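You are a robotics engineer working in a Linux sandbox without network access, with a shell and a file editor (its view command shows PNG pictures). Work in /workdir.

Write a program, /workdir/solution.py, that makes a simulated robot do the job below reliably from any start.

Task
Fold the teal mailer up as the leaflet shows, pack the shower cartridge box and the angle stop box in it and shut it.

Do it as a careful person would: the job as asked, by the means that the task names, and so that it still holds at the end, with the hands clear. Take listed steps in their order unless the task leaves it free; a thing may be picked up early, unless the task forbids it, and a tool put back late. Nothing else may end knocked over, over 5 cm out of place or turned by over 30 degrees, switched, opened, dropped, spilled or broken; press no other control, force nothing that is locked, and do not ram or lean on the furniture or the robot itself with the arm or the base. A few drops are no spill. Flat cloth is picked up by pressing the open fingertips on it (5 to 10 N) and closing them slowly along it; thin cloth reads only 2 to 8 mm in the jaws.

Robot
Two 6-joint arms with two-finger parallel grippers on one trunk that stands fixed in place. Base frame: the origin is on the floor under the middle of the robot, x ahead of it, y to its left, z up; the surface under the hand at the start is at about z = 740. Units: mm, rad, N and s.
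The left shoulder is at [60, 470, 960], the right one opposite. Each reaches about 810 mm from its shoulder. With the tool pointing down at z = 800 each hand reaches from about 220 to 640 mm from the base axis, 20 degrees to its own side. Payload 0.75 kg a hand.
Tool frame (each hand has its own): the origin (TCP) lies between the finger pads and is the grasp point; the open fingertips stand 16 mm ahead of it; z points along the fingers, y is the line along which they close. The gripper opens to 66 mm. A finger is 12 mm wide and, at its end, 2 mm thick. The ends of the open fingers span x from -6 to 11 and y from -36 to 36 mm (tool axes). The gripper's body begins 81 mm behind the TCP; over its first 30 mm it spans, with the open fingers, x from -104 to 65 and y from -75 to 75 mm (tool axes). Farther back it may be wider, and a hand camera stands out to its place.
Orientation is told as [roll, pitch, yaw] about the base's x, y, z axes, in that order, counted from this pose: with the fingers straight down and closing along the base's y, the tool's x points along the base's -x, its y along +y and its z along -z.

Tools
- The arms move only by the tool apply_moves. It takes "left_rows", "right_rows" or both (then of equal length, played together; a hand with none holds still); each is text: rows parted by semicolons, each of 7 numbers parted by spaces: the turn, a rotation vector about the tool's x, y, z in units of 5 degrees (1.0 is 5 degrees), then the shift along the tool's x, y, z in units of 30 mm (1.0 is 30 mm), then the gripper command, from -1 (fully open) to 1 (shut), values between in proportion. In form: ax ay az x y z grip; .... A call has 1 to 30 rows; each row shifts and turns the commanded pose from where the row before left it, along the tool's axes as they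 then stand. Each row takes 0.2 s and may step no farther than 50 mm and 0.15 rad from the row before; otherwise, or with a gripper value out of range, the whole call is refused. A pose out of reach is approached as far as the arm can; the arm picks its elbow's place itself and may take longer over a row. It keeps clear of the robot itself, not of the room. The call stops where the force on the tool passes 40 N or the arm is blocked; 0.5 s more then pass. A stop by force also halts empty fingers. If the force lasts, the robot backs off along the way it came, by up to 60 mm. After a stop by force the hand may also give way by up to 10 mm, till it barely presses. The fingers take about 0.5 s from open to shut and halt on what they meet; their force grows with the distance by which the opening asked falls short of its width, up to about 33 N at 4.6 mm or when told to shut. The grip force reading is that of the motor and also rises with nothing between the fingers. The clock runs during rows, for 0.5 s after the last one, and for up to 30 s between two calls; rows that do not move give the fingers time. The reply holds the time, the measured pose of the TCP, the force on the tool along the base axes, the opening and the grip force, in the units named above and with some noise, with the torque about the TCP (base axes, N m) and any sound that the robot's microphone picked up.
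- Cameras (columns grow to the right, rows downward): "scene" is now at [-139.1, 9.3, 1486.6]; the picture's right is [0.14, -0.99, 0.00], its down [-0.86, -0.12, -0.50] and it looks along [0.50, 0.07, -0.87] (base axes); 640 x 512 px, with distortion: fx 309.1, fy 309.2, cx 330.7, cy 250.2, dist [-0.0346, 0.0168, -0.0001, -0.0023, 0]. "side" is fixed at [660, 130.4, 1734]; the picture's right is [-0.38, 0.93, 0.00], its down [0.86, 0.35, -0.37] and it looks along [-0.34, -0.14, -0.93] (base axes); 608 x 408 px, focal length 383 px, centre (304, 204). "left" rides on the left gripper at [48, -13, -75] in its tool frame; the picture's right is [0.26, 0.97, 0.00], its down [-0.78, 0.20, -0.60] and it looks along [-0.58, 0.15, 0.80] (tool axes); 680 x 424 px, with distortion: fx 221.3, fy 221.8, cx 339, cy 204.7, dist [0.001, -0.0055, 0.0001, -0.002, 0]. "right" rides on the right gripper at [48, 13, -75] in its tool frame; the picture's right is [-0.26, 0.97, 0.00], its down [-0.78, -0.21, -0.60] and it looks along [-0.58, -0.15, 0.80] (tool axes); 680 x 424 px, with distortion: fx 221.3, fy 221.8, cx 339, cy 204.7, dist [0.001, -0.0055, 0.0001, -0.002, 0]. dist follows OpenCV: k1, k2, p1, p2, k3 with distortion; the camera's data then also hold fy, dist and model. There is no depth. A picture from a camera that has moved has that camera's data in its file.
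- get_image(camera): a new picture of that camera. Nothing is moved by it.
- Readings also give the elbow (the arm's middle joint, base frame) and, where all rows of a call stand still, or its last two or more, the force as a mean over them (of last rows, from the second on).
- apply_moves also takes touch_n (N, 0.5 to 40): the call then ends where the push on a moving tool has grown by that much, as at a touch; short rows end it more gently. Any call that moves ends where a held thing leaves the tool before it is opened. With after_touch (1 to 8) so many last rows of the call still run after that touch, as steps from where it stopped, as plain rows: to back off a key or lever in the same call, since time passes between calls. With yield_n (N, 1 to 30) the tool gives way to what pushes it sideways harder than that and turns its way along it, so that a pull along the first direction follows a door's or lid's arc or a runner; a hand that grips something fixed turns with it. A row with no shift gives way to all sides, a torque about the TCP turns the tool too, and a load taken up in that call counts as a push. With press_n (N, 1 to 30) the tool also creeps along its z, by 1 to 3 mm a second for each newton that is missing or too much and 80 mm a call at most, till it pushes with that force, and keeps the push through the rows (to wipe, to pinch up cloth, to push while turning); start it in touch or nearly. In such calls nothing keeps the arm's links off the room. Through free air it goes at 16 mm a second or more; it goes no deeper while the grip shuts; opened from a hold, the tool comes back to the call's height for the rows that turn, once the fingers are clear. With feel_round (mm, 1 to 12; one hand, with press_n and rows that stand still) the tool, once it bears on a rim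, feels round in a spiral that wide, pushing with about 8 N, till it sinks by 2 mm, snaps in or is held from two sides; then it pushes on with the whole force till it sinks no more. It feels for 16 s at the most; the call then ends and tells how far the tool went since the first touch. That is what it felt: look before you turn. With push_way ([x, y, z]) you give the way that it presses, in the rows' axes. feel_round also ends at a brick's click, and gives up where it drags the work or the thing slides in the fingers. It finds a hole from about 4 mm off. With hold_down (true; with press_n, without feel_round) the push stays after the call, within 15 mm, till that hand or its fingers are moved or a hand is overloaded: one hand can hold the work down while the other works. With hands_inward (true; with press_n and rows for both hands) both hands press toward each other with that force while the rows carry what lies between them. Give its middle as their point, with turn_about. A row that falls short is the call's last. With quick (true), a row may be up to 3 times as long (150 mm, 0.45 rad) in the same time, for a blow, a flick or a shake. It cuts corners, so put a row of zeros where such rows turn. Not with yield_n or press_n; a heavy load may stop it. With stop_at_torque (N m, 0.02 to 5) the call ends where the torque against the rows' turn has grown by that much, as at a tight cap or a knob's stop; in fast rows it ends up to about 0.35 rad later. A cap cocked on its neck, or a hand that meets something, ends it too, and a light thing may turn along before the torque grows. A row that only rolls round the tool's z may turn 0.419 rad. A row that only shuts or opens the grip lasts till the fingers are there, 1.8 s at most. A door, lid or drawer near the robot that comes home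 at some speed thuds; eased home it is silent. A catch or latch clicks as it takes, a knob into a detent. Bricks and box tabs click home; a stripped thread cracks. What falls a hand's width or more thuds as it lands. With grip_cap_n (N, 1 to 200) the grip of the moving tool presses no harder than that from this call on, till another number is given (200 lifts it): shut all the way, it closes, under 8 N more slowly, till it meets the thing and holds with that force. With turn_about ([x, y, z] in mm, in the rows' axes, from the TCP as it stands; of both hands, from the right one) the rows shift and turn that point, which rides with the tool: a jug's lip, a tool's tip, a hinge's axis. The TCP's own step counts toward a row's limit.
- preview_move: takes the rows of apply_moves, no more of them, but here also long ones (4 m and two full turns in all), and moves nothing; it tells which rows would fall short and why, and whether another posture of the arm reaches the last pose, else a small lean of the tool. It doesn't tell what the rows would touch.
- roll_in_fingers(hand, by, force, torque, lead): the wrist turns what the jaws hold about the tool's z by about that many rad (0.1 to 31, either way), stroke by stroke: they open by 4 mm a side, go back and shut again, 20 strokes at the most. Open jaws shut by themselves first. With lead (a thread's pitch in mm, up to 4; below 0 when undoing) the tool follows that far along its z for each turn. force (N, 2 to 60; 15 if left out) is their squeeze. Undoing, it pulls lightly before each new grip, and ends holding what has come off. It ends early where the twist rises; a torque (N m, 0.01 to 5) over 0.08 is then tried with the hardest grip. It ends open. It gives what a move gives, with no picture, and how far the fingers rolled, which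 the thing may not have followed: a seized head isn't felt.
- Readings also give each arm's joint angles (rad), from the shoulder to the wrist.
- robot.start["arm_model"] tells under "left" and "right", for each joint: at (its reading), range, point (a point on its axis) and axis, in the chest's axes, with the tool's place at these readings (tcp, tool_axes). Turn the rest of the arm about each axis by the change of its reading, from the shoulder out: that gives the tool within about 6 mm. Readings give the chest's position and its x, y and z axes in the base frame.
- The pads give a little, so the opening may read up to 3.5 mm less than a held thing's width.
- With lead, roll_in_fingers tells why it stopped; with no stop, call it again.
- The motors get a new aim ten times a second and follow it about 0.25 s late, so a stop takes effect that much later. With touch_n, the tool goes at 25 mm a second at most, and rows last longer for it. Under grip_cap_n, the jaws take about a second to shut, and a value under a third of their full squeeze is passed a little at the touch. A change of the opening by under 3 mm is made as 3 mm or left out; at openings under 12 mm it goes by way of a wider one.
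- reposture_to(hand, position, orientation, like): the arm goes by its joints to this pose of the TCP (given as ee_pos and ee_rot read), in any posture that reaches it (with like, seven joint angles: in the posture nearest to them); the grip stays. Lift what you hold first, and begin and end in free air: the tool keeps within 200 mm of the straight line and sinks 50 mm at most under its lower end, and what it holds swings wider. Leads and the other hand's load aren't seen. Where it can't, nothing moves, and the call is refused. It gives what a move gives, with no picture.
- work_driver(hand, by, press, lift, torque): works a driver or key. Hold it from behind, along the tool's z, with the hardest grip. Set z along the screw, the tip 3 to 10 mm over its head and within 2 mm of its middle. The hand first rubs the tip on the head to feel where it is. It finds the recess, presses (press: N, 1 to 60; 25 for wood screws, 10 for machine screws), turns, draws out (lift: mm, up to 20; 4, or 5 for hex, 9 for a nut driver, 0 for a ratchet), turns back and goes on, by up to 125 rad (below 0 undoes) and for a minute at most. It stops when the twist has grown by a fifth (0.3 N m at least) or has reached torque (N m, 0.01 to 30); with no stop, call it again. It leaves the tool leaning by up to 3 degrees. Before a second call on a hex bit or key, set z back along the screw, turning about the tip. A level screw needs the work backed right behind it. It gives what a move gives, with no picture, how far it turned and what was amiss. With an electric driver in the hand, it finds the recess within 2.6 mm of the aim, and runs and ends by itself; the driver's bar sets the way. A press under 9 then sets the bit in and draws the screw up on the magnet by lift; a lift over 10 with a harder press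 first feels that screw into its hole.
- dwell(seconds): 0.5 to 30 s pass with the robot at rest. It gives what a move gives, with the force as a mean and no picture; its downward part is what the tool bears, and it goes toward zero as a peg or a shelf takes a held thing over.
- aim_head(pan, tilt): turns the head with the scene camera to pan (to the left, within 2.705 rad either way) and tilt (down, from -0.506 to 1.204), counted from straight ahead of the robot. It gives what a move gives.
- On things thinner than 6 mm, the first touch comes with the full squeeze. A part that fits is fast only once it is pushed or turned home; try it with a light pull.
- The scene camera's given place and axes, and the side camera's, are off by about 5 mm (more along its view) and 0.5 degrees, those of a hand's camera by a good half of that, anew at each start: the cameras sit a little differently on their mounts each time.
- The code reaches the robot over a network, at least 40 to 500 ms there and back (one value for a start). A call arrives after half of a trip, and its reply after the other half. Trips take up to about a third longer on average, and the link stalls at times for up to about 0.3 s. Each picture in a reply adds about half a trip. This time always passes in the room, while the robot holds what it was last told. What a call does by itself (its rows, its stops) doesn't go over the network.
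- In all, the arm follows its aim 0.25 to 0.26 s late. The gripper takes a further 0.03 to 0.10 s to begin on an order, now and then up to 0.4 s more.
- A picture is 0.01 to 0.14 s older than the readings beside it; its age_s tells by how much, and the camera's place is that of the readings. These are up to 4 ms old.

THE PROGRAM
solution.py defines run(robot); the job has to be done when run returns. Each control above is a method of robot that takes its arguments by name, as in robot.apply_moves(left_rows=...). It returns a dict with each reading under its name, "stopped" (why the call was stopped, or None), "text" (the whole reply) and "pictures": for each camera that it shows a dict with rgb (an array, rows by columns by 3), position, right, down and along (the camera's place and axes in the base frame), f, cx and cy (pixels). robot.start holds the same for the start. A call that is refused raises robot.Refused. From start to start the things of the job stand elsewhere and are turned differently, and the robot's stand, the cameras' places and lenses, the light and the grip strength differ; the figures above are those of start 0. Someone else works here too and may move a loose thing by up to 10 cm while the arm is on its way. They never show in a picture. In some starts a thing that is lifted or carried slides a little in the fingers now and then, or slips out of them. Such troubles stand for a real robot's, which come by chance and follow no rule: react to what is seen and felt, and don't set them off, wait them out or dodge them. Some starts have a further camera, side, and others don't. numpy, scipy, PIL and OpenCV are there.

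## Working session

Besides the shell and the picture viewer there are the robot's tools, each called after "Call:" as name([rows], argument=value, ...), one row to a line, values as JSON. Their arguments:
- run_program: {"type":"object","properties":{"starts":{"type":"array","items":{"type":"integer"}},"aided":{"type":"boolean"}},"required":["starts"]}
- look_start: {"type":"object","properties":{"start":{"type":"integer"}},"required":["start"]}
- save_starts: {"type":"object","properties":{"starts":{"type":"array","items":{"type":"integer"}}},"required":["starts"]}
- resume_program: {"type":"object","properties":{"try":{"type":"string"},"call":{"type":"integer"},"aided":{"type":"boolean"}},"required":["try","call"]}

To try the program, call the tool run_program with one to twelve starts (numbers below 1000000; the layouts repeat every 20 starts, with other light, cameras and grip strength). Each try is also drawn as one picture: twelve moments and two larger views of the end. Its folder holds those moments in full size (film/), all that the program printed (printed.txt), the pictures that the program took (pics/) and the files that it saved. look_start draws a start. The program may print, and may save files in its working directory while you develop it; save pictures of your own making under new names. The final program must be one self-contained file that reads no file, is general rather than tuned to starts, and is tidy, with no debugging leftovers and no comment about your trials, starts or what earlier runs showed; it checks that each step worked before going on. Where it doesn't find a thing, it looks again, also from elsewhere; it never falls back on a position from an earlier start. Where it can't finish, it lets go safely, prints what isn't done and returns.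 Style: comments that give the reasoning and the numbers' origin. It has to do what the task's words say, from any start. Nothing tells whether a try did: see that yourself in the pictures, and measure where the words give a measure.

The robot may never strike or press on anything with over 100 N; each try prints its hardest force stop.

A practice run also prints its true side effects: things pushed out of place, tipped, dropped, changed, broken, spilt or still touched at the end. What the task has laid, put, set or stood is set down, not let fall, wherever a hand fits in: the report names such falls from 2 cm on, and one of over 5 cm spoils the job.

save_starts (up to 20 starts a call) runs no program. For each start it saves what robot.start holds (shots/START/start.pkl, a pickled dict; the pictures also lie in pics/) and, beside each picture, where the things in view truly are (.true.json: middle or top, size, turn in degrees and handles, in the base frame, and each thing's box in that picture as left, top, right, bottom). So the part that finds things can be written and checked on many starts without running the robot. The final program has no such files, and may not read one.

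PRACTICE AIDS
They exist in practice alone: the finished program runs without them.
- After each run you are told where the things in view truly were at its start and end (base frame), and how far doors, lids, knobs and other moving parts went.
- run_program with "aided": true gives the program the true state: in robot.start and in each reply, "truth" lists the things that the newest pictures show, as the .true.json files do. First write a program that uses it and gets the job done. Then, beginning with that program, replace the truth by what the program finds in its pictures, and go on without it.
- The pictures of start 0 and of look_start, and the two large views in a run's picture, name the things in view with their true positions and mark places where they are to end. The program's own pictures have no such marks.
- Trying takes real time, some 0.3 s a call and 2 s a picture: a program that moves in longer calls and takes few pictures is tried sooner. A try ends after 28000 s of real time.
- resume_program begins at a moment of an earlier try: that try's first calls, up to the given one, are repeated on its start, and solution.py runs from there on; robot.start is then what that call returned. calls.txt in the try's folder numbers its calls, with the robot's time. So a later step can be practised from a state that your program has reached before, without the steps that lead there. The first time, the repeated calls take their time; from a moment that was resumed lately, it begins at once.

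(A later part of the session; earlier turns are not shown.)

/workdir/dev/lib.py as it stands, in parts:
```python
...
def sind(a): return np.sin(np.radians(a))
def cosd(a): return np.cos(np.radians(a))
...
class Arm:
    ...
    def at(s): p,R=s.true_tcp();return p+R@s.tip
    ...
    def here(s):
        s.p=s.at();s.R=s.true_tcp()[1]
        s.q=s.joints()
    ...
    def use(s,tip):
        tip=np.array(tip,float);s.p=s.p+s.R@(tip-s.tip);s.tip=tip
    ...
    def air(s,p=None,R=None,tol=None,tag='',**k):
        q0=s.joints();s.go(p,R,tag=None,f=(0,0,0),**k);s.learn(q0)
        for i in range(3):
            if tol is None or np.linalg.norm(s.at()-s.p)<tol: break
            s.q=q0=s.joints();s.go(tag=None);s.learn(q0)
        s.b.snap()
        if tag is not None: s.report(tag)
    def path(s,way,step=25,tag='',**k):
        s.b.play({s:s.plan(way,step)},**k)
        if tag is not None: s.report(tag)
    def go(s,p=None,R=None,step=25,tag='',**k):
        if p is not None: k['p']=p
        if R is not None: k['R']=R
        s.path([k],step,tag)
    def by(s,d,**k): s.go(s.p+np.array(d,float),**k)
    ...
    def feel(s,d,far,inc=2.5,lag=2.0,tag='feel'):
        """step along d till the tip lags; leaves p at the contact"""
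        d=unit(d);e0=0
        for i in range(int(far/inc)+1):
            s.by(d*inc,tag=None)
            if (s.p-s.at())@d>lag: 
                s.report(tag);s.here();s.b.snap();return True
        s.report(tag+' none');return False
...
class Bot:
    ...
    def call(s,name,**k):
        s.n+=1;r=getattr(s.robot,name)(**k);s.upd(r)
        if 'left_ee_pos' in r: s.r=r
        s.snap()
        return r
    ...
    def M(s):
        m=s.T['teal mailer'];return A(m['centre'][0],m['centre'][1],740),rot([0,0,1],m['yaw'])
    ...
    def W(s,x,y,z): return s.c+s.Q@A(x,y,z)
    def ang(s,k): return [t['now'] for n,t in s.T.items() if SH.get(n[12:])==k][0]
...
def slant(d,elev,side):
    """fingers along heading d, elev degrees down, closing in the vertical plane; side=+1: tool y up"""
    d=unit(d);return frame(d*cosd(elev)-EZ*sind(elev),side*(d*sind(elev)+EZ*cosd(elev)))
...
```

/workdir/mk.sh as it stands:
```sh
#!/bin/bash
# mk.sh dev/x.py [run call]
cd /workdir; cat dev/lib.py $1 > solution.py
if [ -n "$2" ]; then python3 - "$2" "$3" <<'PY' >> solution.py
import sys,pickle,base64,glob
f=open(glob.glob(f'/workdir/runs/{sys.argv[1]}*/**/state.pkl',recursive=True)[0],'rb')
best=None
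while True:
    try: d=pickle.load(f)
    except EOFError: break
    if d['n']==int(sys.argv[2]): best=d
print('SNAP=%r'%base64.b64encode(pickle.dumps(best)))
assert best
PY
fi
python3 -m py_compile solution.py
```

Call:
run_program(starts=[6], aided=true)

```text
start 6: the program ran to its end; ended at 38 s after 33 calls; force stops 0; side effects: return box is still touched; picture: runs/011_start6/film.png
truly, at the start (base frame, mm): teal mailer middle [391.0, -81.0, 741.0], turned -11.0 degrees; shower cartridge box middle [489.0, 262.0, 757.0], turned -20.0 degrees; teal mailer inside top [392.0, -77.0, 743.0], turned -11.0 degrees; angle stop box middle [365.0, -397.0, 756.0], turned -121.0 degrees; teal mailer left lid wing middle [322.0, 89.0, 741.0], turned to 0.0 degrees (shut 90.0, open 0.0); teal mailer lid middle [420.0, 69.0, 741.0], turned to -0.0 degrees (shut 90.0, open 0.0); teal mailer left back ear middle [295.0, 15.0, 741.0], turned to 0.0 degrees (shut 90.0, open 0.0); teal mailer tuck flap middle [434.0, 139.0, 741.0], turned to -0.0 degrees (shut 90.0, open 0.0); teal mailer back wall middle [406.0, -5.0, 741.0], turned to -0.0 degrees (shut 90.0, open 0.0); teal mailer left outer wall middle [274.0, -58.0, 741.0], turned to -0.0 degrees (shut 90.0, open 0.0); teal mailer left wall top middle [246.0, -53.0, 741.0], turned to -0.0 degrees (shut 90.0, open 0.0); teal mailer right lid wing middle [519.0, 51.0, 741.0], turned to 0.0 degrees (shut 90.0, open 0.0); teal mailer left inner wall middle [219.0, -48.0, 741.0], turned to -0.0 degrees (shut 90.0, open 0.0); teal mailer right back ear middle [516.0, -27.0, 741.0], turned to 0.0 degrees (shut 90.0, open 0.0); teal mailer left front ear middle [267.0, -134.0, 741.0], turned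 to -0.0 degrees (shut 90.0, open 0.0); teal mailer front wall middle [377.0, -156.0, 741.0], turned to 0.0 degrees (shut 90.0, open 0.0)
truly, at the end (base frame, mm): teal mailer middle [391.0, -80.0, 741.0], turned -11.0 degrees; shower cartridge box middle [489.0, 262.0, 757.0], turned -20.0 degrees; teal mailer inside top [392.0, -76.0, 743.0], turned -11.0 degrees; angle stop box middle [365.0, -397.0, 756.0], turned -121.0 degrees; teal mailer front wall middle [377.0, -155.0, 741.0], turned to 0.0 degrees (shut 90.0, open 0.0); teal mailer left outer wall middle [275.0, -58.0, 741.0], turned to 0.0 degrees (shut 90.0, open 0.0); teal mailer back wall middle [406.0, -4.0, 741.0], turned to -0.0 degrees (shut 90.0, open 0.0); teal mailer left front ear middle [267.0, -133.0, 741.0], turned to 0.0 degrees (shut 90.0, open 0.0); teal mailer left wall top middle [246.0, -52.0, 741.0], turned to -0.0 degrees (shut 90.0, open 0.0); teal mailer left back ear middle [296.0, 15.0, 741.0], turned to 0.0 degrees (shut 90.0, open 0.0); teal mailer left inner wall middle [219.0, -47.0, 741.0], turned to -0.0 degrees (shut 90.0, open 0.0); teal mailer right outer wall middle [508.0, -103.0, 741.0], turned to 0.0 degrees (shut 90.0, open 0.0); teal mailer right front ear middle [487.0, -175.0, 742.0], turned to 0.0 degrees (shut 90.0, open 0.0); teal mailer lid middle [420.0, 70.0, 741.0], turned to -0.0 degrees (shut 90.0, open 0.0); teal mailer right back ear middle [516.0, -27.0, 742.0], turned to -0.0 degrees (shut 90.0, open 0.0); teal mailer left lid wing middle [322.0, 89.0, 741.0], turned to 0.0 degrees (shut 90.0, open 0.0)
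truly, parts that move: teal mailer left lid wing turns from 90 (shut) to 0 (open) degrees: 0 at the start, 0 to 0 on the way, 0 at the end; teal mailer lid turns from 90 (shut) to 0 (open) degrees: -0 at the start, -0 to -0 on the way, -0 at the end; teal mailer left back ear turns from 90 (shut) to 0 (open) degrees: 0 at the start, 0 to 0 on the way, 0 at the end; teal mailer tuck flap turns from 90 (shut) to 0 (open) degrees: -0 at the start, -0 to -0 on the way, -0 at the end; teal mailer back wall turns from 90 (shut) to 0 (open) degrees: -0 at the start, -0 to -0 on the way, -0 at the end; teal mailer left outer wall turns from 90 (shut) to 0 (open) degrees: -0 at the start, -0 to -0 on the way, 0 at the end; teal mailer left wall top turns from 90 (shut) to 0 (open) degrees: -0 at the start, -0 to -0 on the way, -0 at the end; teal mailer right lid wing turns from 90 (shut) to 0 (open) degrees: 0 at the start, 0 to 0 on the way, 0 at the end
#1 l  [-38.4 -23.  117.8] e [ 1.6  2.  -2.2] F [-4.1  4.4  0.8]   M=(391 -81 741 y-11 t0)
#5 l  [-39.2 -25.5  10.5] e [ 0.8 -0.5 -1.5] F [ 3.2 -2.4 -3.8]   
#12 l feel [-39.4 -26.5  -2.2] e [ 0.6 -1.5  3.3] F [-4.   3.3  5. ]   
#13 l  [-39.2 -26.6  -3.2] e [ 0.2 -0.1 -1. ] F [ 2.9 -2.7 22. ]   
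#14 r  [ -42.6 -149.4  148.7] e [-2.6  0.6 -1.3] F [0.8 0.4 2.7] w25.2  
#16 r  [ -40.3 -111.4    7.5] e [-0.3  0.6 -0.5] F [-2.4 -2.8  3.3] w25.2  
#22 r feel [ -40.1 -109.4   -0.9] e [-0.1  2.6  3.1] F [-3.5 -4.2  6.8] w25.2  
#23 r  [ -39.8 -109.2   -1. ] e [ 0.3  0.2 -0.1] F [-0.7 -1.9  4.7] w24.5  
#24 r  [ -39.  -107.8   -0.9] e [ 1.1 -2.3  0. ] F [-4.1 -7.5  7. ] w25.2  
#25 r  [ -38.  -104.1   -0.8] e [ 2.1 -2.6  0.1] F [-3.6 -7.5  5.9] w25.2  
#26 r  [ -37.6 -103.2   -0.8] e [ 2.4 -5.7  0.1] F [ -5.7 -16.1  17.5] w25.8  
#27 r  [ -37.4 -102.6   -0.4] e [0.3 0.5 0.4] F [ -1.  -12.1  -0.1] w26.9  M=(391 -80 741 y-11 t0)
#28 r 10 [ -37.6 -101.8    7.1] e [-0.2  0.1 -1.2] F [ -0.  -12.4  -5.2] w26.9  F=8
#29 r 20 [-41.2 -84.   26.6] e [-3.9 15.6  9.9] F [ 0.1 -0.4 -2.8] w25.2  F=0
#30 r 30 [-42.7 -82.6  31.7] e [-5.4 13.4  7. ] F [-0.5 -0.2 -4. ] w25.2  
#31 r 40 [-43.4 -79.8  36.4] e [-6.1 11.1  4.6] F [-0.7 -0.6 -3. ] w25.2  
#33 r off [ -43.2 -103.7   37.6] e [0.2 1.1 1.3] F [ 3.   3.9 -2. ] w25.2  
[[ 2.1 -8.9  7.3 10.1 -2.8 -6.2]
 [ 4.2 11.   6.3  1.5  1.1  4.2]] [[-3.8 -1.  -1.  -5.2  1.6  1.6]
 [ 4.6 11.4  8.   0.1  2.5  0.6]]
M=(391 -80 741 y-11 t0)
```

```bash
cd /workdir; cat > dev/p3.py <<'EOF'
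def main(b):
    L,R=b.L,b.R;W=b.W
    X,Y,Z=b.Q.T
    L.air(W(-55,-25,120),slant(-Y,45,-1),w=0,tag=None)
    L.air(W(-55,-25,8),tol=1.5,tag=None)
    L.feel(-Z,25,tag='')
    L.go(f=-22*Z,n=3,tag=None)
    R.air(W(35,-150,150),slant(Y,60,1),tag=None)
    for al,w,N in [(35,66,7),(62,30,7),(75,50,7),(75,50,12),(75,50,4),(83,66,7),(50,30,7)]:
        b.c,b.Q=b.M();X,Y,Z=b.Q.T
        R.use([0,-w/2,16])
        R.air(W(35,-120,25),slant(Y,al,1),w=w,tag=None)
        R.air(W(35,-113,6),tol=1.5,tag=None)
        R.feel(-Z,25,inc=2,lag=1.5,tag='dn')
        R.go(f=-1.5*Z,tag=None)
        R.feel(Y,30,inc=2.5,lag=4.5,tag='in')
        R.go(f=N*Y-Z,n=2,tag=None)
        R.here()
        p0=R.at()
        def arc(t,r=50): return p0+Y*(50-r*cosd(t))+Z*(r*sind(t))
        R.path([dict(p=arc(t),f=N*(Y*cosd(t)-Z*sind(t))+min(4,t/4)*(Z*cosd(t)+Y*sind(t))) for t in (4,9,14)],tag=f'== {al} {N}')
        o=[]
        for i in range(8):
            if b.ang('F')<2: break
            b.call('dwell',seconds=[.5,.5,.5,1,1,2,3,5][i]);o.append(b.ang('F'))
        print(o)
        R.here()
        R.by(-Y*25,step=8,tag=None,f=(0,0,0))
EOF
./mk.sh dev/p3.py; python3 dry.py 6
```

```text
dry ok   ** CLOSE 14 {'right table': np.float64(10.2)}
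   ** CLOSE 15 {'right table': np.float64(10.2)}
   ** CLOSE 16 {'right table': np.float64(10.2)}
   ** CLOSE 17 {'right table': np.float64(10.5)}
   ** CLOSE 18 {'right table': np.float64(10.5)}
   ** CLOSE 19 {'right table': np.float64(10.5)}
   ** CLOSE 20 {'right table': np.float64(10.5)}
   ** CLOSE 21 {'right table': np.float64(10.5)}
   ** CLOSE 22 {'right table': np.float64(10.5)}
   ** CLOSE 23 {'right table': np.float64(10.5)}
   ** CLOSE 24 {'right table': np.float64(10.5)}
   ** CLOSE 25 {'right table': np.float64(10.5)}
   ** CLOSE 26 {'right table': np.float64(10.5)}
   ** CLOSE 27 {'right table': np.float64(10.5)}
   ** CLOSE 28 {'right table': np.float64(10.5)}
   ** CLOSE 29 {'right table': np.float64(10.5)}
   ** CLOSE 30 {'right table': np.float64(10.1)}
   ** CLOSE 148 {'right jointjump': np.float64(-0.4)}
```

Call:
run_program(starts=[6], aided=true)

```text
start 6: the program ran to its end; ended at 118 s after 117 calls; force stops 0; side effects: return box is still touched; picture: runs/012_start6/film.png
truly, at the start (base frame, mm): teal mailer middle [391.0, -81.0, 741.0], turned -11.0 degrees; shower cartridge box middle [489.0, 262.0, 757.0], turned -20.0 degrees; teal mailer inside top [392.0, -77.0, 743.0], turned -11.0 degrees; angle stop box middle [365.0, -397.0, 756.0], turned -121.0 degrees; teal mailer left lid wing middle [322.0, 89.0, 741.0], turned to 0.0 degrees (shut 90.0, open 0.0); teal mailer lid middle [420.0, 69.0, 741.0], turned to -0.0 degrees (shut 90.0, open 0.0); teal mailer left back ear middle [295.0, 15.0, 741.0], turned to 0.0 degrees (shut 90.0, open 0.0); teal mailer tuck flap middle [434.0, 139.0, 741.0], turned to -0.0 degrees (shut 90.0, open 0.0); teal mailer back wall middle [406.0, -5.0, 741.0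], turned to -0.0 degrees (shut 90.0, open 0.0); teal mailer left outer wall middle [274.0, -58.0, 741.0], turned to -0.0 degrees (shut 90.0, open 0.0); teal mailer left wall top middle [246.0, -53.0, 741.0], turned to -0.0 degrees (shut 90.0, open 0.0); teal mailer right lid wing middle [519.0, 51.0, 741.0], turned to 0.0 degrees (shut 90.0, open 0.0); teal mailer left inner wall middle [219.0, -48.0, 741.0], turned to -0.0 degrees (shut 90.0, open 0.0); teal mailer right back ear middle [516.0, -27.0, 741.0], turned to 0.0 degrees (shut 90.0, open 0.0); teal mailer left front ear middle [267.0, -134.0, 741.0], turned to -0.0 degrees (shut 90.0, open 0.0); teal mailer front wall middle [377.0, -156.0, 741.0], turned to 0.0 degrees (shut 90.0, open 0.0)
truly, at the end (base frame, mm): teal mailer middle [391.0, -78.0, 741.0], turned -10.0 degrees; shower cartridge box middle [489.0, 262.0, 757.0], turned -20.0 degrees; teal mailer inside top [392.0, -74.0, 743.0], turned -10.0 degrees; angle stop box middle [365.0, -397.0, 756.0], turned -121.0 degrees; teal mailer front wall middle [378.0, -154.0, 741.0], turned to 0.0 degrees (shut 90.0, open 0.0); teal mailer left outer wall middle [274.0, -58.0, 741.0], turned to 0.0 degrees (shut 90.0, open 0.0); teal mailer left front ear middle [267.0, -133.0, 741.0], turned to 0.0 degrees (shut 90.0, open 0.0); teal mailer back wall middle [404.0, -2.0, 741.0], turned to -0.0 degrees (shut 90.0, open 0.0); teal mailer right front ear middle [488.0, -172.0, 742.0], turned to 0.0 degrees (shut 90.0, open 0.0); teal mailer left wall top middle [245.0, -52.0, 742.0], turned to -0.0 degrees (shut 90.0, open 0.0); teal mailer left back ear middle [294.0, 16.0, 741.0], turned to 0.0 degrees (shut 90.0, open 0.0); teal mailer left inner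 wall middle [218.0, -48.0, 741.0], turned to -0.0 degrees (shut 90.0, open 0.0); teal mailer right outer wall middle [508.0, -99.0, 742.0], turned to 0.0 degrees (shut 90.0, open 0.0); teal mailer right wall top middle [537.0, -104.0, 742.0], turned to -0.0 degrees (shut 90.0, open 0.0); teal mailer lid middle [418.0, 72.0, 741.0], turned to -0.0 degrees (shut 90.0, open 0.0); teal mailer left lid wing middle [319.0, 90.0, 741.0], turned to 0.0 degrees (shut 90.0, open 0.0)
truly, parts that move: teal mailer left lid wing turns from 90 (shut) to 0 (open) degrees: 0 at the start, 0 to 0 on the way, 0 at the end; teal mailer lid turns from 90 (shut) to 0 (open) degrees: -0 at the start, -0 to -0 on the way, -0 at the end; teal mailer left back ear turns from 90 (shut) to 0 (open) degrees: 0 at the start, 0 to 0 on the way, 0 at the end; teal mailer tuck flap turns from 90 (shut) to 0 (open) degrees: -0 at the start, -0 to -0 on the way, -0 at the end; teal mailer back wall turns from 90 (shut) to 0 (open) degrees: -0 at the start, -0 to -0 on the way, -0 at the end; teal mailer left outer wall turns from 90 (shut) to 0 (open) degrees: -0 at the start, -0 to -0 on the way, 0 at the end; teal mailer left wall top turns from 90 (shut) to 0 (open) degrees: -0 at the start, -0 to -0 on the way, -0 at the end; teal mailer right lid wing turns from 90 (shut) to 0 (open) degrees: 0 at the start, 0 to 0 on the way, 0 at the end
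#8 l  [-55.4 -25.8   2.5] e [-0.4 -0.8  2. ] F [-2.5  2.1  3.4]   M=(391 -81 741 y-11 t0)
#18 r dn [  34.3 -110.5   -4. ] e [-0.7  2.5  2. ] F [-4.8 -4.9  9. ]   
#22 r in [  37.1 -107.9   -4.4] e [ 2.8 -4.9 -0.4] F [-4.8 -8.7  9.2]   
#24 r == 35 7 [ 30.6 -94.5  13.1] e [-6.9  8.9  3.5] F [ 1.3  0.7 -3.3]   M=(391 -80 741 y-11 t0)
[]
#32 r dn [  36.  -111.4   -0.7] e [1.  1.6 3.3] F [-4.2 -7.3 11.3] w30.3  
#38 r in [  39.9 -103.5   -0.8] e [ 3.9 -4.6 -0.1] F [-5.3 -7.9  9.7] w30.3  
#40 r == 62 7 [ 32.6 -87.5  18.3] e [-7.4 13.4  6.5] F [ 0.5 -1.  -3. ] w29.9  F=1
[]
#47 r dn [  35.2 -110.7    0.3] e [0.2 2.3 2.3] F [-3.7 -4.4  6.1] w50.3  
#51 r in [  36.4 -108.     0.2] e [ 1.2 -4.8 -0.1] F [-5.5 -9.7  9.8] w50.3  
#53 r == 75 7 [ 28.4 -81.6  19.6] e [-4.3 16.   6.2] F [-0.3 -1.  -3.7] w50.0  
[]
#60 r dn [  35.5 -110.5    0.3] e [0.5 2.5 2.3] F [-4.3 -5.3  6.6] w50.0  
#63 r in [  35.7 -110.2    0.1] e [ 0.2 -4.7 -0.2] F [-6.2 -9.1  9.6] w50.3  
#65 r == 75 12 [ 22.5 -73.2  22.8] e [-9.4 24.1  8.9] F [ 0.8  1.1 -2.4] w50.0  F=0 M=(391 -79 741 y-10 t0)
[]
#72 r dn [  34.9 -110.8    0.1] e [-0.1  2.2  2.1] F [-3.  -4.8  6.3] w50.3  
#77 r in [  36.9 -106.     0.1] e [ 2.  -5.3  0. ] F [-3.7 -6.2  5.4] w50.3  
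#79 r == 75 4 [ 33.4 -88.9  19.6] e [-1.3  9.5  6.3] F [-0.2 -1.1 -2.9] w50.0  
[]
#85 r dn [  37.3 -109.5    1.8] e [2.3 3.5 1.8] F [-1.5 -1.3  1.7]   
#93 r in [ 36.9 -98.2  -0.2] e [-0.3 -6.3 -2. ] F [-4.5 -7.8  3.3]   
#95 r == 83 7 [ 32.4 -82.6  18.5] e [-4.7 13.5  5.8] F [-0.8  0.2 -2.4]   M=(391 -78 741 y-10 t0)
[]
#100 r dn [  37.8 -110.6    6.2] e [2.8 2.4 2.2] F [-0.6 -0.9  1.9] w29.9  
#114 r in none [ 38.3 -81.5   3.1] e [ 0.5 -3.4 -3.1] F [-3.1 -4.6  1.3] w29.9  
#116 r == 50 7 [ 23.5 -55.5  26.7] e [-6.6 11.2  6.9] F [-0.1 -0.  -3.1] w29.9  
[]
M=(391 -78 741 y-10 t0)
```

```bash
cd /workdir; ls; ls dev runs; cat dev/lib.py
```

```text
__pycache__
dev
dry.py
mk.sh
pics
runs
sheet.py
shots
solution.py
start0
tools.py
dev:
kin.py
lib.py
p1.py
p2.py
p3.py
p4.py

runs:
002_start0
003_start6
004_start6
005_start6
006_start6
007_start6
008_start6
009_start6
010_start6
011_start6
012_start6
import numpy as np, pickle, cv2
from scipy.spatial.transform import Rotation as Rot
np.set_printoptions(precision=1,suppress=True,linewidth=200)
R0=np.diag([-1.,1,-1])
EX,EY,EZ=np.eye(3)
def A(*a): return np.array(a,float)
def unit(v): v=np.array(v,float); return v/np.linalg.norm(v)
def sind(a): return np.sin(np.radians(a))
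def cosd(a): return np.cos(np.radians(a))
def expm(v): return cv2.Rodrigues(np.array(v,float))[0]
def logm(R): return Rot.from_matrix(R).as_rotvec()
def rot(axis,deg): return expm(unit(axis)*np.radians(deg))
def ori(roll=0,pitch=0,yaw=0):
    return Rot.from_euler('xyz',[roll,pitch,yaw],degrees=True).as_matrix()@R0
def frame(z,y):
    z=unit(z); y=np.array(y,float); y=unit(y-z*(y@z)); return np.c_[np.cross(y,z),y,z]
JOINTS=[0,1,3,4,5,6]
STIFF=A(80,230,220,50,90,15)*1000
BAND=A(.004,.0115,.0085,.004,.0035,.006)
class Kin:
    def __init__(s,start,h):
        m=start['arm_model'][h];J=JOINTS
        C=np.array(start['chest position'],float)
        s.at=np.array(m['at'])[J];s.rng=np.array(m['range'])[J]
        s.pt=np.array(m['point'],float)[J]+C;s.ax=np.array([unit(m['axis'][j]) for j in J])
        s.tcp=np.array(m['tcp'])+C;s.R=Rot.from_matrix(np.array(m['tool_axes']).T).as_matrix()
    def fk(s,q):
        R=np.eye(3);t=np.zeros(3);ax=[];pt=[]
        for a,p,d in zip(s.ax,s.pt,q-s.at):
            ax.append(R@a);pt.append(R@p+t)
            Q=expm(a*d);t=t+R@(p-Q@p);R=R@Q
        return R@s.tcp+t,R@s.R,np.array(ax),np.array(pt)
    def ik(s,p,R,q):
        q=np.array(q,float)
        for i in range(60):
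            P,Q,ax,pt=s.fk(q)
            e=np.r_[p-P,logm(R@Q.T)*200]
            if np.abs(e).max()<.01: break
            J=np.r_[np.cross(ax,P-pt).T,ax.T*200]
            d=np.linalg.solve(J.T@J+np.eye(6)*min(100,e@e*.01+1e-3),J.T@e);q+=d*min(1,.3/np.abs(d).max())
        return q,np.abs(e).max()
class Reach(Exception): pass
class Arm:
    """p,R: wanted pose of the working point s.tip (tool coords); cp,cR: commanded TCP pose"""
    KEEP='p R w f q lean cp cR tip dp dR qc give est cov'.split()
    def __init__(s,bot,h):
        s.b=bot;s.h=h;s.kin=Kin(bot.start,h);s.tip=A(0,0,16);s.w=66.;s.dp=np.zeros(3);s.dR=np.eye(3);s.est=np.c_[np.zeros(6),BAND];s.cov=np.tile(np.diag([.003**2,.002**2]),(6,1,1));s.resync()
    def tcp(s):
        r=s.b.r
        return np.array(r[s.h+'_ee_pos'],float), Rot.from_euler('xyz',r[s.h+'_ee_rot']).as_matrix()@R0
    def true_tcp(s): p,R=s.tcp();return p+s.dp,s.dR@R
    def at(s): p,R=s.true_tcp();return p+R@s.tip
    def force(s): return np.array(s.b.r[s.h+'_ft_force'])
    def here(s):
        s.p=s.at();s.R=s.true_tcp()[1]
        s.q=s.joints()
    def resync(s):
        s.cp,s.cR=s.tcp();s.here();s.f=np.zeros(3);s.lean=np.zeros(6);s.give=np.zeros(6);s.qc=s.q.copy()
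    def use(s,tip):
        tip=np.array(tip,float);s.p=s.p+s.R@(tip-s.tip);s.tip=tip
    def plan(s,way,step=25,astep=.11):
        """way: dicts with p,R,w,f (each optional).  returns row list"""
        out=[]
        for wp in way:
            p0,Ra,f0=s.p,s.R,s.f
            p1=np.array(wp.get('p',p0),float);R1=wp.get('R',Ra);f1=np.array(wp.get('f',f0),float);s.w=wp.get('w',s.w)
            rv=logm(Ra.T@R1)
            n=int(max(wp.get('n',1),np.ceil(np.linalg.norm(p1-p0)/wp.get('step',step)-1e-6),np.ceil(np.linalg.norm(rv)/astep)))
            for i in range(1,n+1):
                t=i/n;p=p0+(p1-p0)*t;R=Ra@expm(rv*t);f=f0+(f1-f0)*t
                q,e=s.kin.ik(p-R@s.tip-s.dp,s.dR.T@R,s.q)
                if e>.5 or (q<s.kin.rng[:,0]+.01).any() or (q>s.kin.rng[:,1]-.01).any(): raise Reach(f'{s.h} {p} e{e:.1f} q{np.round(q,2).tolist()}')
                _,_,ax,pt=s.kin.fk(q);give=np.cross(ax,p-pt)@f/STIFF
                s.lean=np.clip(s.lean+(q-s.q+(give-s.give)*.3)/.001,-1,1)
                s.cov[:,0,0]+=np.abs(q-s.q).max()*.006**2
                s.q=q;s.give=give;s.qc=q+s.est[:,0]+s.lean*s.est[:,1]+give
                cp,cR=s.kin.fk(s.qc)[:2]
                out.append(s.row(cp,cR))
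            s.p,s.R,s.f=p1,R1,f1
        return out
    def row(s,cp,cR):
        r=' '.join('%.5f'%v for v in np.r_[np.degrees(logm(s.cR.T@cR))/5,s.cR.T@(cp-s.cp)/30,np.clip(1-s.w/33,-1,1)])
        s.cp,s.cR=cp,cR
        return r
    def joints(s): return s.kin.ik(*s.tcp(),np.array(s.b.r[s.h+'_joint angles'])[JOINTS])[0]
    def learn(s,q0):
        q=s.joints()
        for j in range(6):
            if abs(q[j]-q0[j])<.003 or abs(s.lean[j])<1: continue
            H=A(1,s.lean[j]);P=s.cov[j];k=P@H/(H@P@H+.002**2)
            s.est[j]+=k*(s.qc[j]-q[j]-H@s.est[j]);P-=np.outer(k,H@P)
    def air(s,p=None,R=None,tol=None,tag='',**k):
        q0=s.joints();s.go(p,R,tag=None,f=(0,0,0),**k);s.learn(q0)
        for i in range(3):
            if tol is None or np.linalg.norm(s.at()-s.p)<tol: break
            s.q=q0=s.joints();s.go(tag=None);s.learn(q0)
        s.b.snap()
        if tag is not None: s.report(tag)
    def path(s,way,step=25,tag='',**k):
        s.b.play({s:s.plan(way,step)},**k)
        if tag is not None: s.report(tag)
    def go(s,p=None,R=None,step=25,tag='',**k):
        if p is not None: k['p']=p
        if R is not None: k['R']=R
        s.path([k],step,tag)
    def by(s,d,**k): s.go(s.p+np.array(d,float),**k)
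    def report(s,tag=''):
        r=s.b.r;p=s.at();m=s.b.loc
        print(f"#{s.b.n} {s.h[0]} {tag}",m(p),'e',m(p)-m(s.p),'F',m(s.force())-m(np.zeros(3)),('w%.1f'%r[s.h+'_opening']) if 1<r[s.h+'_opening']<64 else '',s.b.extra(),s.b.tr())
    def feel(s,d,far,inc=2.5,lag=2.0,tag='feel'):
        """step along d till the tip lags; leaves p at the contact"""
        d=unit(d);e0=0
        for i in range(int(far/inc)+1):
            s.by(d*inc,tag=None)
            if (s.p-s.at())@d>lag: 
                s.report(tag);s.here();s.b.snap();return True
        s.report(tag+' none');return False
SH={'front wall':'F','back wall':'B','left front ear':'lfe','right front ear':'rfe','left back ear':'lbe','right back ear':'rbe','left outer wall':'lo','left wall top':'lt','left inner wall':'li','right outer wall':'ro','right wall top':'rt','right inner wall':'ri','lid':'lid','left lid wing':'lw','right lid wing':'rw','tuck flap':'tk'}
class Bot:
    def __init__(s,robot):
        s.robot=robot;s.r=s.start=robot.start;s.n=0;s.T={};s.last={};s.S={}
        d=None
        if 'SNAP' in globals():
            import base64
            d=pickle.loads(base64.b64decode(SNAP));s.n=d['n'];s.T=d['T'];s.S=d['S'];s.r=d['r'];s.start=d['start']
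        s.upd(robot.start)
        s.L=Arm(s,'left');s.R=Arm(s,'right')
        if d:
            for a,v in zip((s.L,s.R),d['arms']): a.__dict__.update(v)
        s.c,s.Q=s.M()
    def snap(s):
        cut=lambda r,keys:{k:v for k,v in r.items() if k not in keys}
        with open('state.pkl','ab') as f: pickle.dump(dict(n=s.n,T=s.T,S=s.S,r=cut(s.r,('pictures','truth','arm_model')),start=cut(s.start,('pictures','truth')),arms=[{k:getattr(a,k) for k in a.KEEP} for a in (s.L,s.R)]),f)
    def upd(s,r):
        for t in r.get('truth') or []: s.T[t['name']]=t
    def call(s,name,**k):
        s.n+=1;r=getattr(s.robot,name)(**k);s.upd(r)
        if 'left_ee_pos' in r: s.r=r
        s.snap()
        return r
    def play(s,rows,**k):
        n=max(map(len,rows.values()))
        rows={a:r+[a.row(a.cp,a.cR)]*(n-len(r)) for a,r in rows.items()}
        for i in range(0,n,30):
            r=s.call('apply_moves',**{a.h+'_rows':';'.join(v[i:i+30]) for a,v in rows.items()},**k)
            if r['stopped'] or 'short' in r['text']:
                print('!!',r['stopped'],s.extra())
                for a in rows: a.resync()
                s.snap();return False
        return True
    def pic(s,c): return s.call('get_image',camera=c)['pictures'][c]
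    def extra(s):
        std=('time_s','left_','right_','chest','head pan','right joints','left joints','stopped in','stops so far')
        return ' | '.join(l for l in s.r['text'].split('\n') if not l.startswith(std))
    def tr(s,full=False):
        o=[]
        cur={SH[k[12:]]:round(t['now']) for k,t in s.T.items() if k[12:] in SH}
        m=s.T.get('teal mailer')
        if m: cur['M']=(*m['centre'],m['yaw'],m['tilt'])
        for k,v in cur.items():
            if (full and v!=0) or s.last.get(k,0)!=v: o.append(f'{k}={v:.0f}' if k!='M' else 'M=(%.0f %.0f %.0f y%.0f t%.0f)'%v)
        s.last=cur
        return ' '.join(o)
    def M(s):
        m=s.T['teal mailer'];return A(m['centre'][0],m['centre'][1],740),rot([0,0,1],m['yaw'])
    def loc(s,p): return s.Q.T@(p-s.c)
    def W(s,x,y,z): return s.c+s.Q@A(x,y,z)
    def ang(s,k): return [t['now'] for n,t in s.T.items() if SH.get(n[12:])==k][0]
def run(robot):
    b=Bot(robot)
    try: main(b)
    finally: b.snap();print(b.tr(True))
def slant(d,elev,side):
    """fingers along heading d, elev degrees down, closing in the vertical plane; side=+1: tool y up"""
    d=unit(d);return frame(d*cosd(elev)-EZ*sind(elev),side*(d*sind(elev)+EZ*cosd(elev)))
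def hull(w):
    """spheres (x,y,z,r) in tool axes"""
    o=[]
    for s in(-1,1):
        for z,r in((12,3),(2,6),(-12,9),(-28,13),(-46,17),(-66,20)): o.append((0,s*(w/2+r*.6),z,r))
    for y in(-55,-28,0,28,55): o.append((0,y,-98,24))
    o+=[(-45,0,-112,22),(-80,0,-112,26),(35,0,-88,14),(50,0,-78,20),(0,0,-130,32),(0,0,-165,30),(0,0,-200,34)]
    return np.array(o,float)
```

```bash
cd /workdir; cat tools.py; cat sheet.py; cat mk.sh; cat dry.py; cat dev/p3.py
```

```text
import json,glob,pickle,numpy as np
def truth(s):
    out={}
    for f in glob.glob(f'shots/{s}/pics/*.true.json'):
        for t in json.load(open(f))['things']: out[t['name']]=t
    return out
import cv2
def start(s): return pickle.load(open(f'shots/{s}/start.pkl','rb'))
def ray(c,uv):
    uv=np.array(uv,float).reshape(-1,1,2)
    K=np.array([[c['f'],0,c['cx']],[0,c.get('fy',c['f']),c['cy']],[0,0,1]])
    n=cv2.undistortPoints(uv,K,np.array(c.get('dist',[0]*5),float)).reshape(-1,2)
    d=n[:,:1]*np.array(c['right'])+n[:,1:]*np.array(c['down'])+np.array(c['along'])
    return d/np.linalg.norm(d,axis=1,keepdims=True)
def onz(c,uv,z=740):
    d=ray(c,uv); p=np.array(c['position'])
    return p+d*((z-p[2])/d[:,2:])
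def proj(c,P):
    P=np.array(P,float).reshape(-1,3)-np.array(c['position'])
    Q=np.c_[P@np.array(c['right']),P@np.array(c['down']),P@np.array(c['along'])]
    K=np.array([[c['f'],0,c['cx']],[0,c.get('fy',c['f']),c['cy']],[0,0,1]])
    return cv2.projectPoints(Q,np.zeros(3),np.zeros(3),K,np.array(c.get('dist',[0]*5),float))[0].reshape(-1,2)
def tri(cs,uvs):
    A=np.zeros((3,3));b=np.zeros(3)
    for c,uv in zip(cs,uvs):
        d=ray(c,uv)[0];M=np.eye(3)-np.outer(d,d);A+=M;b+=M@np.array(c['position'])
    return np.linalg.solve(A,b)
def top(c,rgb=None,z=742,x=(100,850),y=(-550,550),s=1.0):
    rgb=c['rgb'] if rgb is None else rgb
    X,Y=np.meshgrid(np.arange(x[1],x[0],-s),np.arange(y[1],y[0],-s),indexing='ij')
    uv=proj(c,np.c_[X.ravel(),Y.ravel(),np.full(X.size,z)]).reshape(X.shape+(2,)).astype(np.float32)
    return cv2.remap(rgb,uv[...,0],uv[...,1],cv2.INTER_CUBIC)
def snaps(run):
    f=open(glob.glob(f'/workdir/runs/{run}*/state.pkl')[0],'rb');o={}
    while True:
        try: d=pickle.load(f)
        except EOFError: return o
        o[d['n']]=d
def scat(panels,cols,w=330,h=200,fn='/workdir/pics/s.png'):
    rows=(len(panels)+cols-1)//cols;im=np.full((rows*h,cols*w,3),255,np.uint8)
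    for k,(t,x,y) in enumerate(panels):
        x,y=np.array(x,float),np.array(y,float);ox,oy=(k%cols)*w,(k//cols)*h
        x0,x1,y0,y1=x.min(),x.max()+1e-9,y.min(),y.max()+1e-9
        f=lambda a,b:(int(ox+10+(a-x0)/(x1-x0)*(w-20)),int(oy+h-10-(b-y0)/(y1-y0)*(h-35)))
        cv2.rectangle(im,f(x0,y0),f(x1,y1),(180,180,180))
        if x0<0<x1: cv2.line(im,f(0,y0),f(0,y1),(180,180,180))
        if y0<0<y1: cv2.line(im,f(x0,0),f(x1,0),(180,180,180))
        for a,b in zip(x,y): cv2.circle(im,f(a,b),2,(200,0,0),-1)
        cv2.putText(im,f'{t} x{x0:.3g}..{x1:.3g} y{y0:.3g}..{y1:.3g}',(ox+5,oy+15),0,.38,(0,0,0))
    cv2.imwrite(fn,im)
#!/usr/bin/env python3
"""sheet.py out cols scale files...   (hand pictures are turned upright)"""
import sys
from PIL import Image,ImageDraw
cols=int(sys.argv[1]);sc=float(sys.argv[2]);fs=sys.argv[3:]
ims=[]
for f in fs:
    crop=None
    if '@' in f: f,c=f.split('@');crop=tuple(map(int,c.split(',')))
    im=Image.open(f).convert('RGB')
    if f.endswith(('_left.png','_right.png')): im=im.rotate(180)
    if crop: im=im.crop(crop)
    im=im.resize((int(im.width*sc),int(im.height*sc)),Image.BICUBIC)
    ImageDraw.Draw(im).text((3,3),f.split('/')[-1],fill=(255,255,0));ims.append(im)
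w=max(i.width for i in ims);h=max(i.height for i in ims)
W=Image.new('RGB',(w*cols,h*((len(ims)+cols-1)//cols)))
for k,i in enumerate(ims): W.paste(i,(w*(k%cols),h*(k//cols)))
W.save('/workdir/pics/s.png')
#!/bin/bash
# mk.sh dev/x.py [run call]
cd /workdir; cat dev/lib.py $1 > solution.py
if [ -n "$2" ]; then python3 - "$2" "$3" <<'PY' >> solution.py
import sys,pickle,base64,glob
f=open(glob.glob(f'/workdir/runs/{sys.argv[1]}*/**/state.pkl',recursive=True)[0],'rb')
best=None
while True:
    try: d=pickle.load(f)
    except EOFError: break
    if d['n']==int(sys.argv[2]): best=d
print('SNAP=%r'%base64.b64encode(pickle.dumps(best)))
assert best
PY
fi
python3 -m py_compile solution.py
"""dry.py START [-q]: runs solution.py on an ideal robot; reports reach and clearances"""
import sys,os,io,contextlib,traceback
sys.path.insert(0,'/workdir')
from tools import *
os.makedirs('/tmp/dry',exist_ok=True);os.chdir('/workdir')
sn=int(sys.argv[1]);st=start(sn);st['truth']=list(truth(sn).values())
G={};exec(compile(open('solution.py').read(),'solution.py','exec'),G);os.chdir('/tmp/dry')
if os.path.exists('state.pkl'): os.remove('state.pkl')
from scipy.spatial.transform import Rotation as Rot
class Mock:
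    class Refused(Exception): pass
    def __init__(s):
        s.start=st;s.r={k:v for k,v in st.items() if k!='pictures'};s.a={};s.n=0
        if 'SNAP' in G:
            import base64;d=pickle.loads(base64.b64decode(G['SNAP']));s.r=dict(d['r'],truth=[]);s.start=s.r;s.n=d['n']
        for i,h in enumerate(('left','right')):
            s.a[h]=dict(p=np.array(s.r[h+'_ee_pos']),R=Rot.from_euler('xyz',s.r[h+'_ee_rot']).as_matrix()@G['R0'],w=s.r[h+'_opening'],k=G['Kin'](st,h),q=np.array(s.r[h+'_joint angles'])[G['JOINTS']])
            if 'SNAP' in G: s.a[h].update(p=d['arms'][i]['cp'],R=d['arms'][i]['cR'])
            s.a[h]['qm']=s.a[h]['q'].copy()
    def apply_moves(s,**k):
        s.n+=1
        rows={h:[list(map(float,r.split())) for r in k[h+'_rows'].split(';')] for h in s.a if h+'_rows' in k}
        n=len(next(iter(rows.values())));worst={}
        def note(k,v):
            worst[k]=min(worst.get(k,1e9),v)
        for i in range(n):
            C={}
            for h,a in s.a.items():
                if h in rows:
                    r=np.array(rows[h][i])
                    if np.linalg.norm(r[:3])*np.radians(5)>.15 or np.linalg.norm(r[3:6])*30>50: print('REFUSED',s.n,r)
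                    a['p']=a['p']+a['R']@r[3:6]*30;a['R']=a['R']@G['expm'](np.radians(r[:3]*5));a['w']=33*(1-r[6])
                    q,e=a['k'].ik(a['p'],a['R'],a['q']);
                    if np.abs(q-a['q']).max()>.35: note(h+' jointjump',-np.abs(q-a['q']).max())
                    a['q']=q;a['qm']=np.clip(a['qm'],q-G['BAND'],q+G['BAND'])
                p,R,_,pt=a['k'].fk(a['qm']);H=G['hull'](a['w'])
                low=min((p+R@[0,y*a['w']/2,16])[2] for y in(-1,1));p=p+[0,0,max(0,740-low)]
                c=p+H[:,:3]@R.T
                arm=np.array([pt[2]+(pt[4]-pt[2])*t for t in np.linspace(0,.9,7)])
                C[h]=(np.r_[c,arm],np.r_[H[:,3],[35]*7])
                a['m']=(p,R)
                if h in rows:
                    c,r=C[h];big=r>15
                    note(h+' table',(c[big,2]-r[big]-740).min())
                    note(h+' deck',(np.hypot(np.maximum(c[:,0]-172,0),np.maximum(c[:,2]-835,0))-r).min())
            note('hands',(np.linalg.norm(C['left'][0][:,None]-C['right'][0],axis=2)-C['left'][1][:,None]-C['right'][1]).min())
        bad={k:round(v,1) for k,v in worst.items() if v<12}
        if bad: print('   ** CLOSE',s.n,bad,file=sys.stderr)
        s.r=dict(s.r,text='',stopped=None)
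        for h,a in s.a.items():
            q=np.zeros(7);q[G['JOINTS']]=a['qm']
            s.r.update({h+'_ee_pos':a['m'][0],h+'_ee_rot':Rot.from_matrix(a['m'][1]@G['R0']).as_euler('xyz'),h+'_opening':a['w'],h+'_joint angles':q})
        return s.r
    def dwell(s,**k): s.n+=1;return s.r
    def aim_head(s,**k): s.n+=1;return s.r
    def get_image(s,camera): s.n+=1;return dict(pictures={camera:st['pictures'][camera]})
G['DRY']=True
out=io.StringIO()
try:
    with contextlib.redirect_stdout(out if '-v' not in sys.argv else sys.stdout): G['run'](Mock())
    print('dry ok')
except Exception: print(out.getvalue()[-600:]);print(traceback.format_exc()[-900:])
def main(b):
    L,R=b.L,b.R;W=b.W
    X,Y,Z=b.Q.T
    L.air(W(-55,-25,120),slant(-Y,45,-1),w=0,tag=None)
    L.air(W(-55,-25,8),tol=1.5,tag=None)
    L.feel(-Z,25,tag='')
    L.go(f=-22*Z,n=3,tag=None)
    R.air(W(35,-150,150),slant(Y,60,1),tag=None)
    for al,w,N in [(35,66,7),(62,30,7),(75,50,7),(75,50,12),(75,50,4),(83,66,7),(50,30,7)]:
        b.c,b.Q=b.M();X,Y,Z=b.Q.T
        R.use([0,-w/2,16])
        R.air(W(35,-120,25),slant(Y,al,1),w=w,tag=None)
        R.air(W(35,-113,6),tol=1.5,tag=None)
        R.feel(-Z,25,inc=2,lag=1.5,tag='dn')
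        R.go(f=-1.5*Z,tag=None)
        R.feel(Y,30,inc=2.5,lag=4.5,tag='in')
        R.go(f=N*Y-Z,n=2,tag=None)
        R.here()
        p0=R.at()
        def arc(t,r=50): return p0+Y*(50-r*cosd(t))+Z*(r*sind(t))
        R.path([dict(p=arc(t),f=N*(Y*cosd(t)-Z*sind(t))+min(4,t/4)*(Z*cosd(t)+Y*sind(t))) for t in (4,9,14)],tag=f'== {al} {N}')
        o=[]
        for i in range(8):
            if b.ang('F')<2: break
            b.call('dwell',seconds=[.5,.5,.5,1,1,2,3,5][i]);o.append(b.ang('F'))
        print(o)
        R.here()
        R.by(-Y*25,step=8,tag=None,f=(0,0,0))
```

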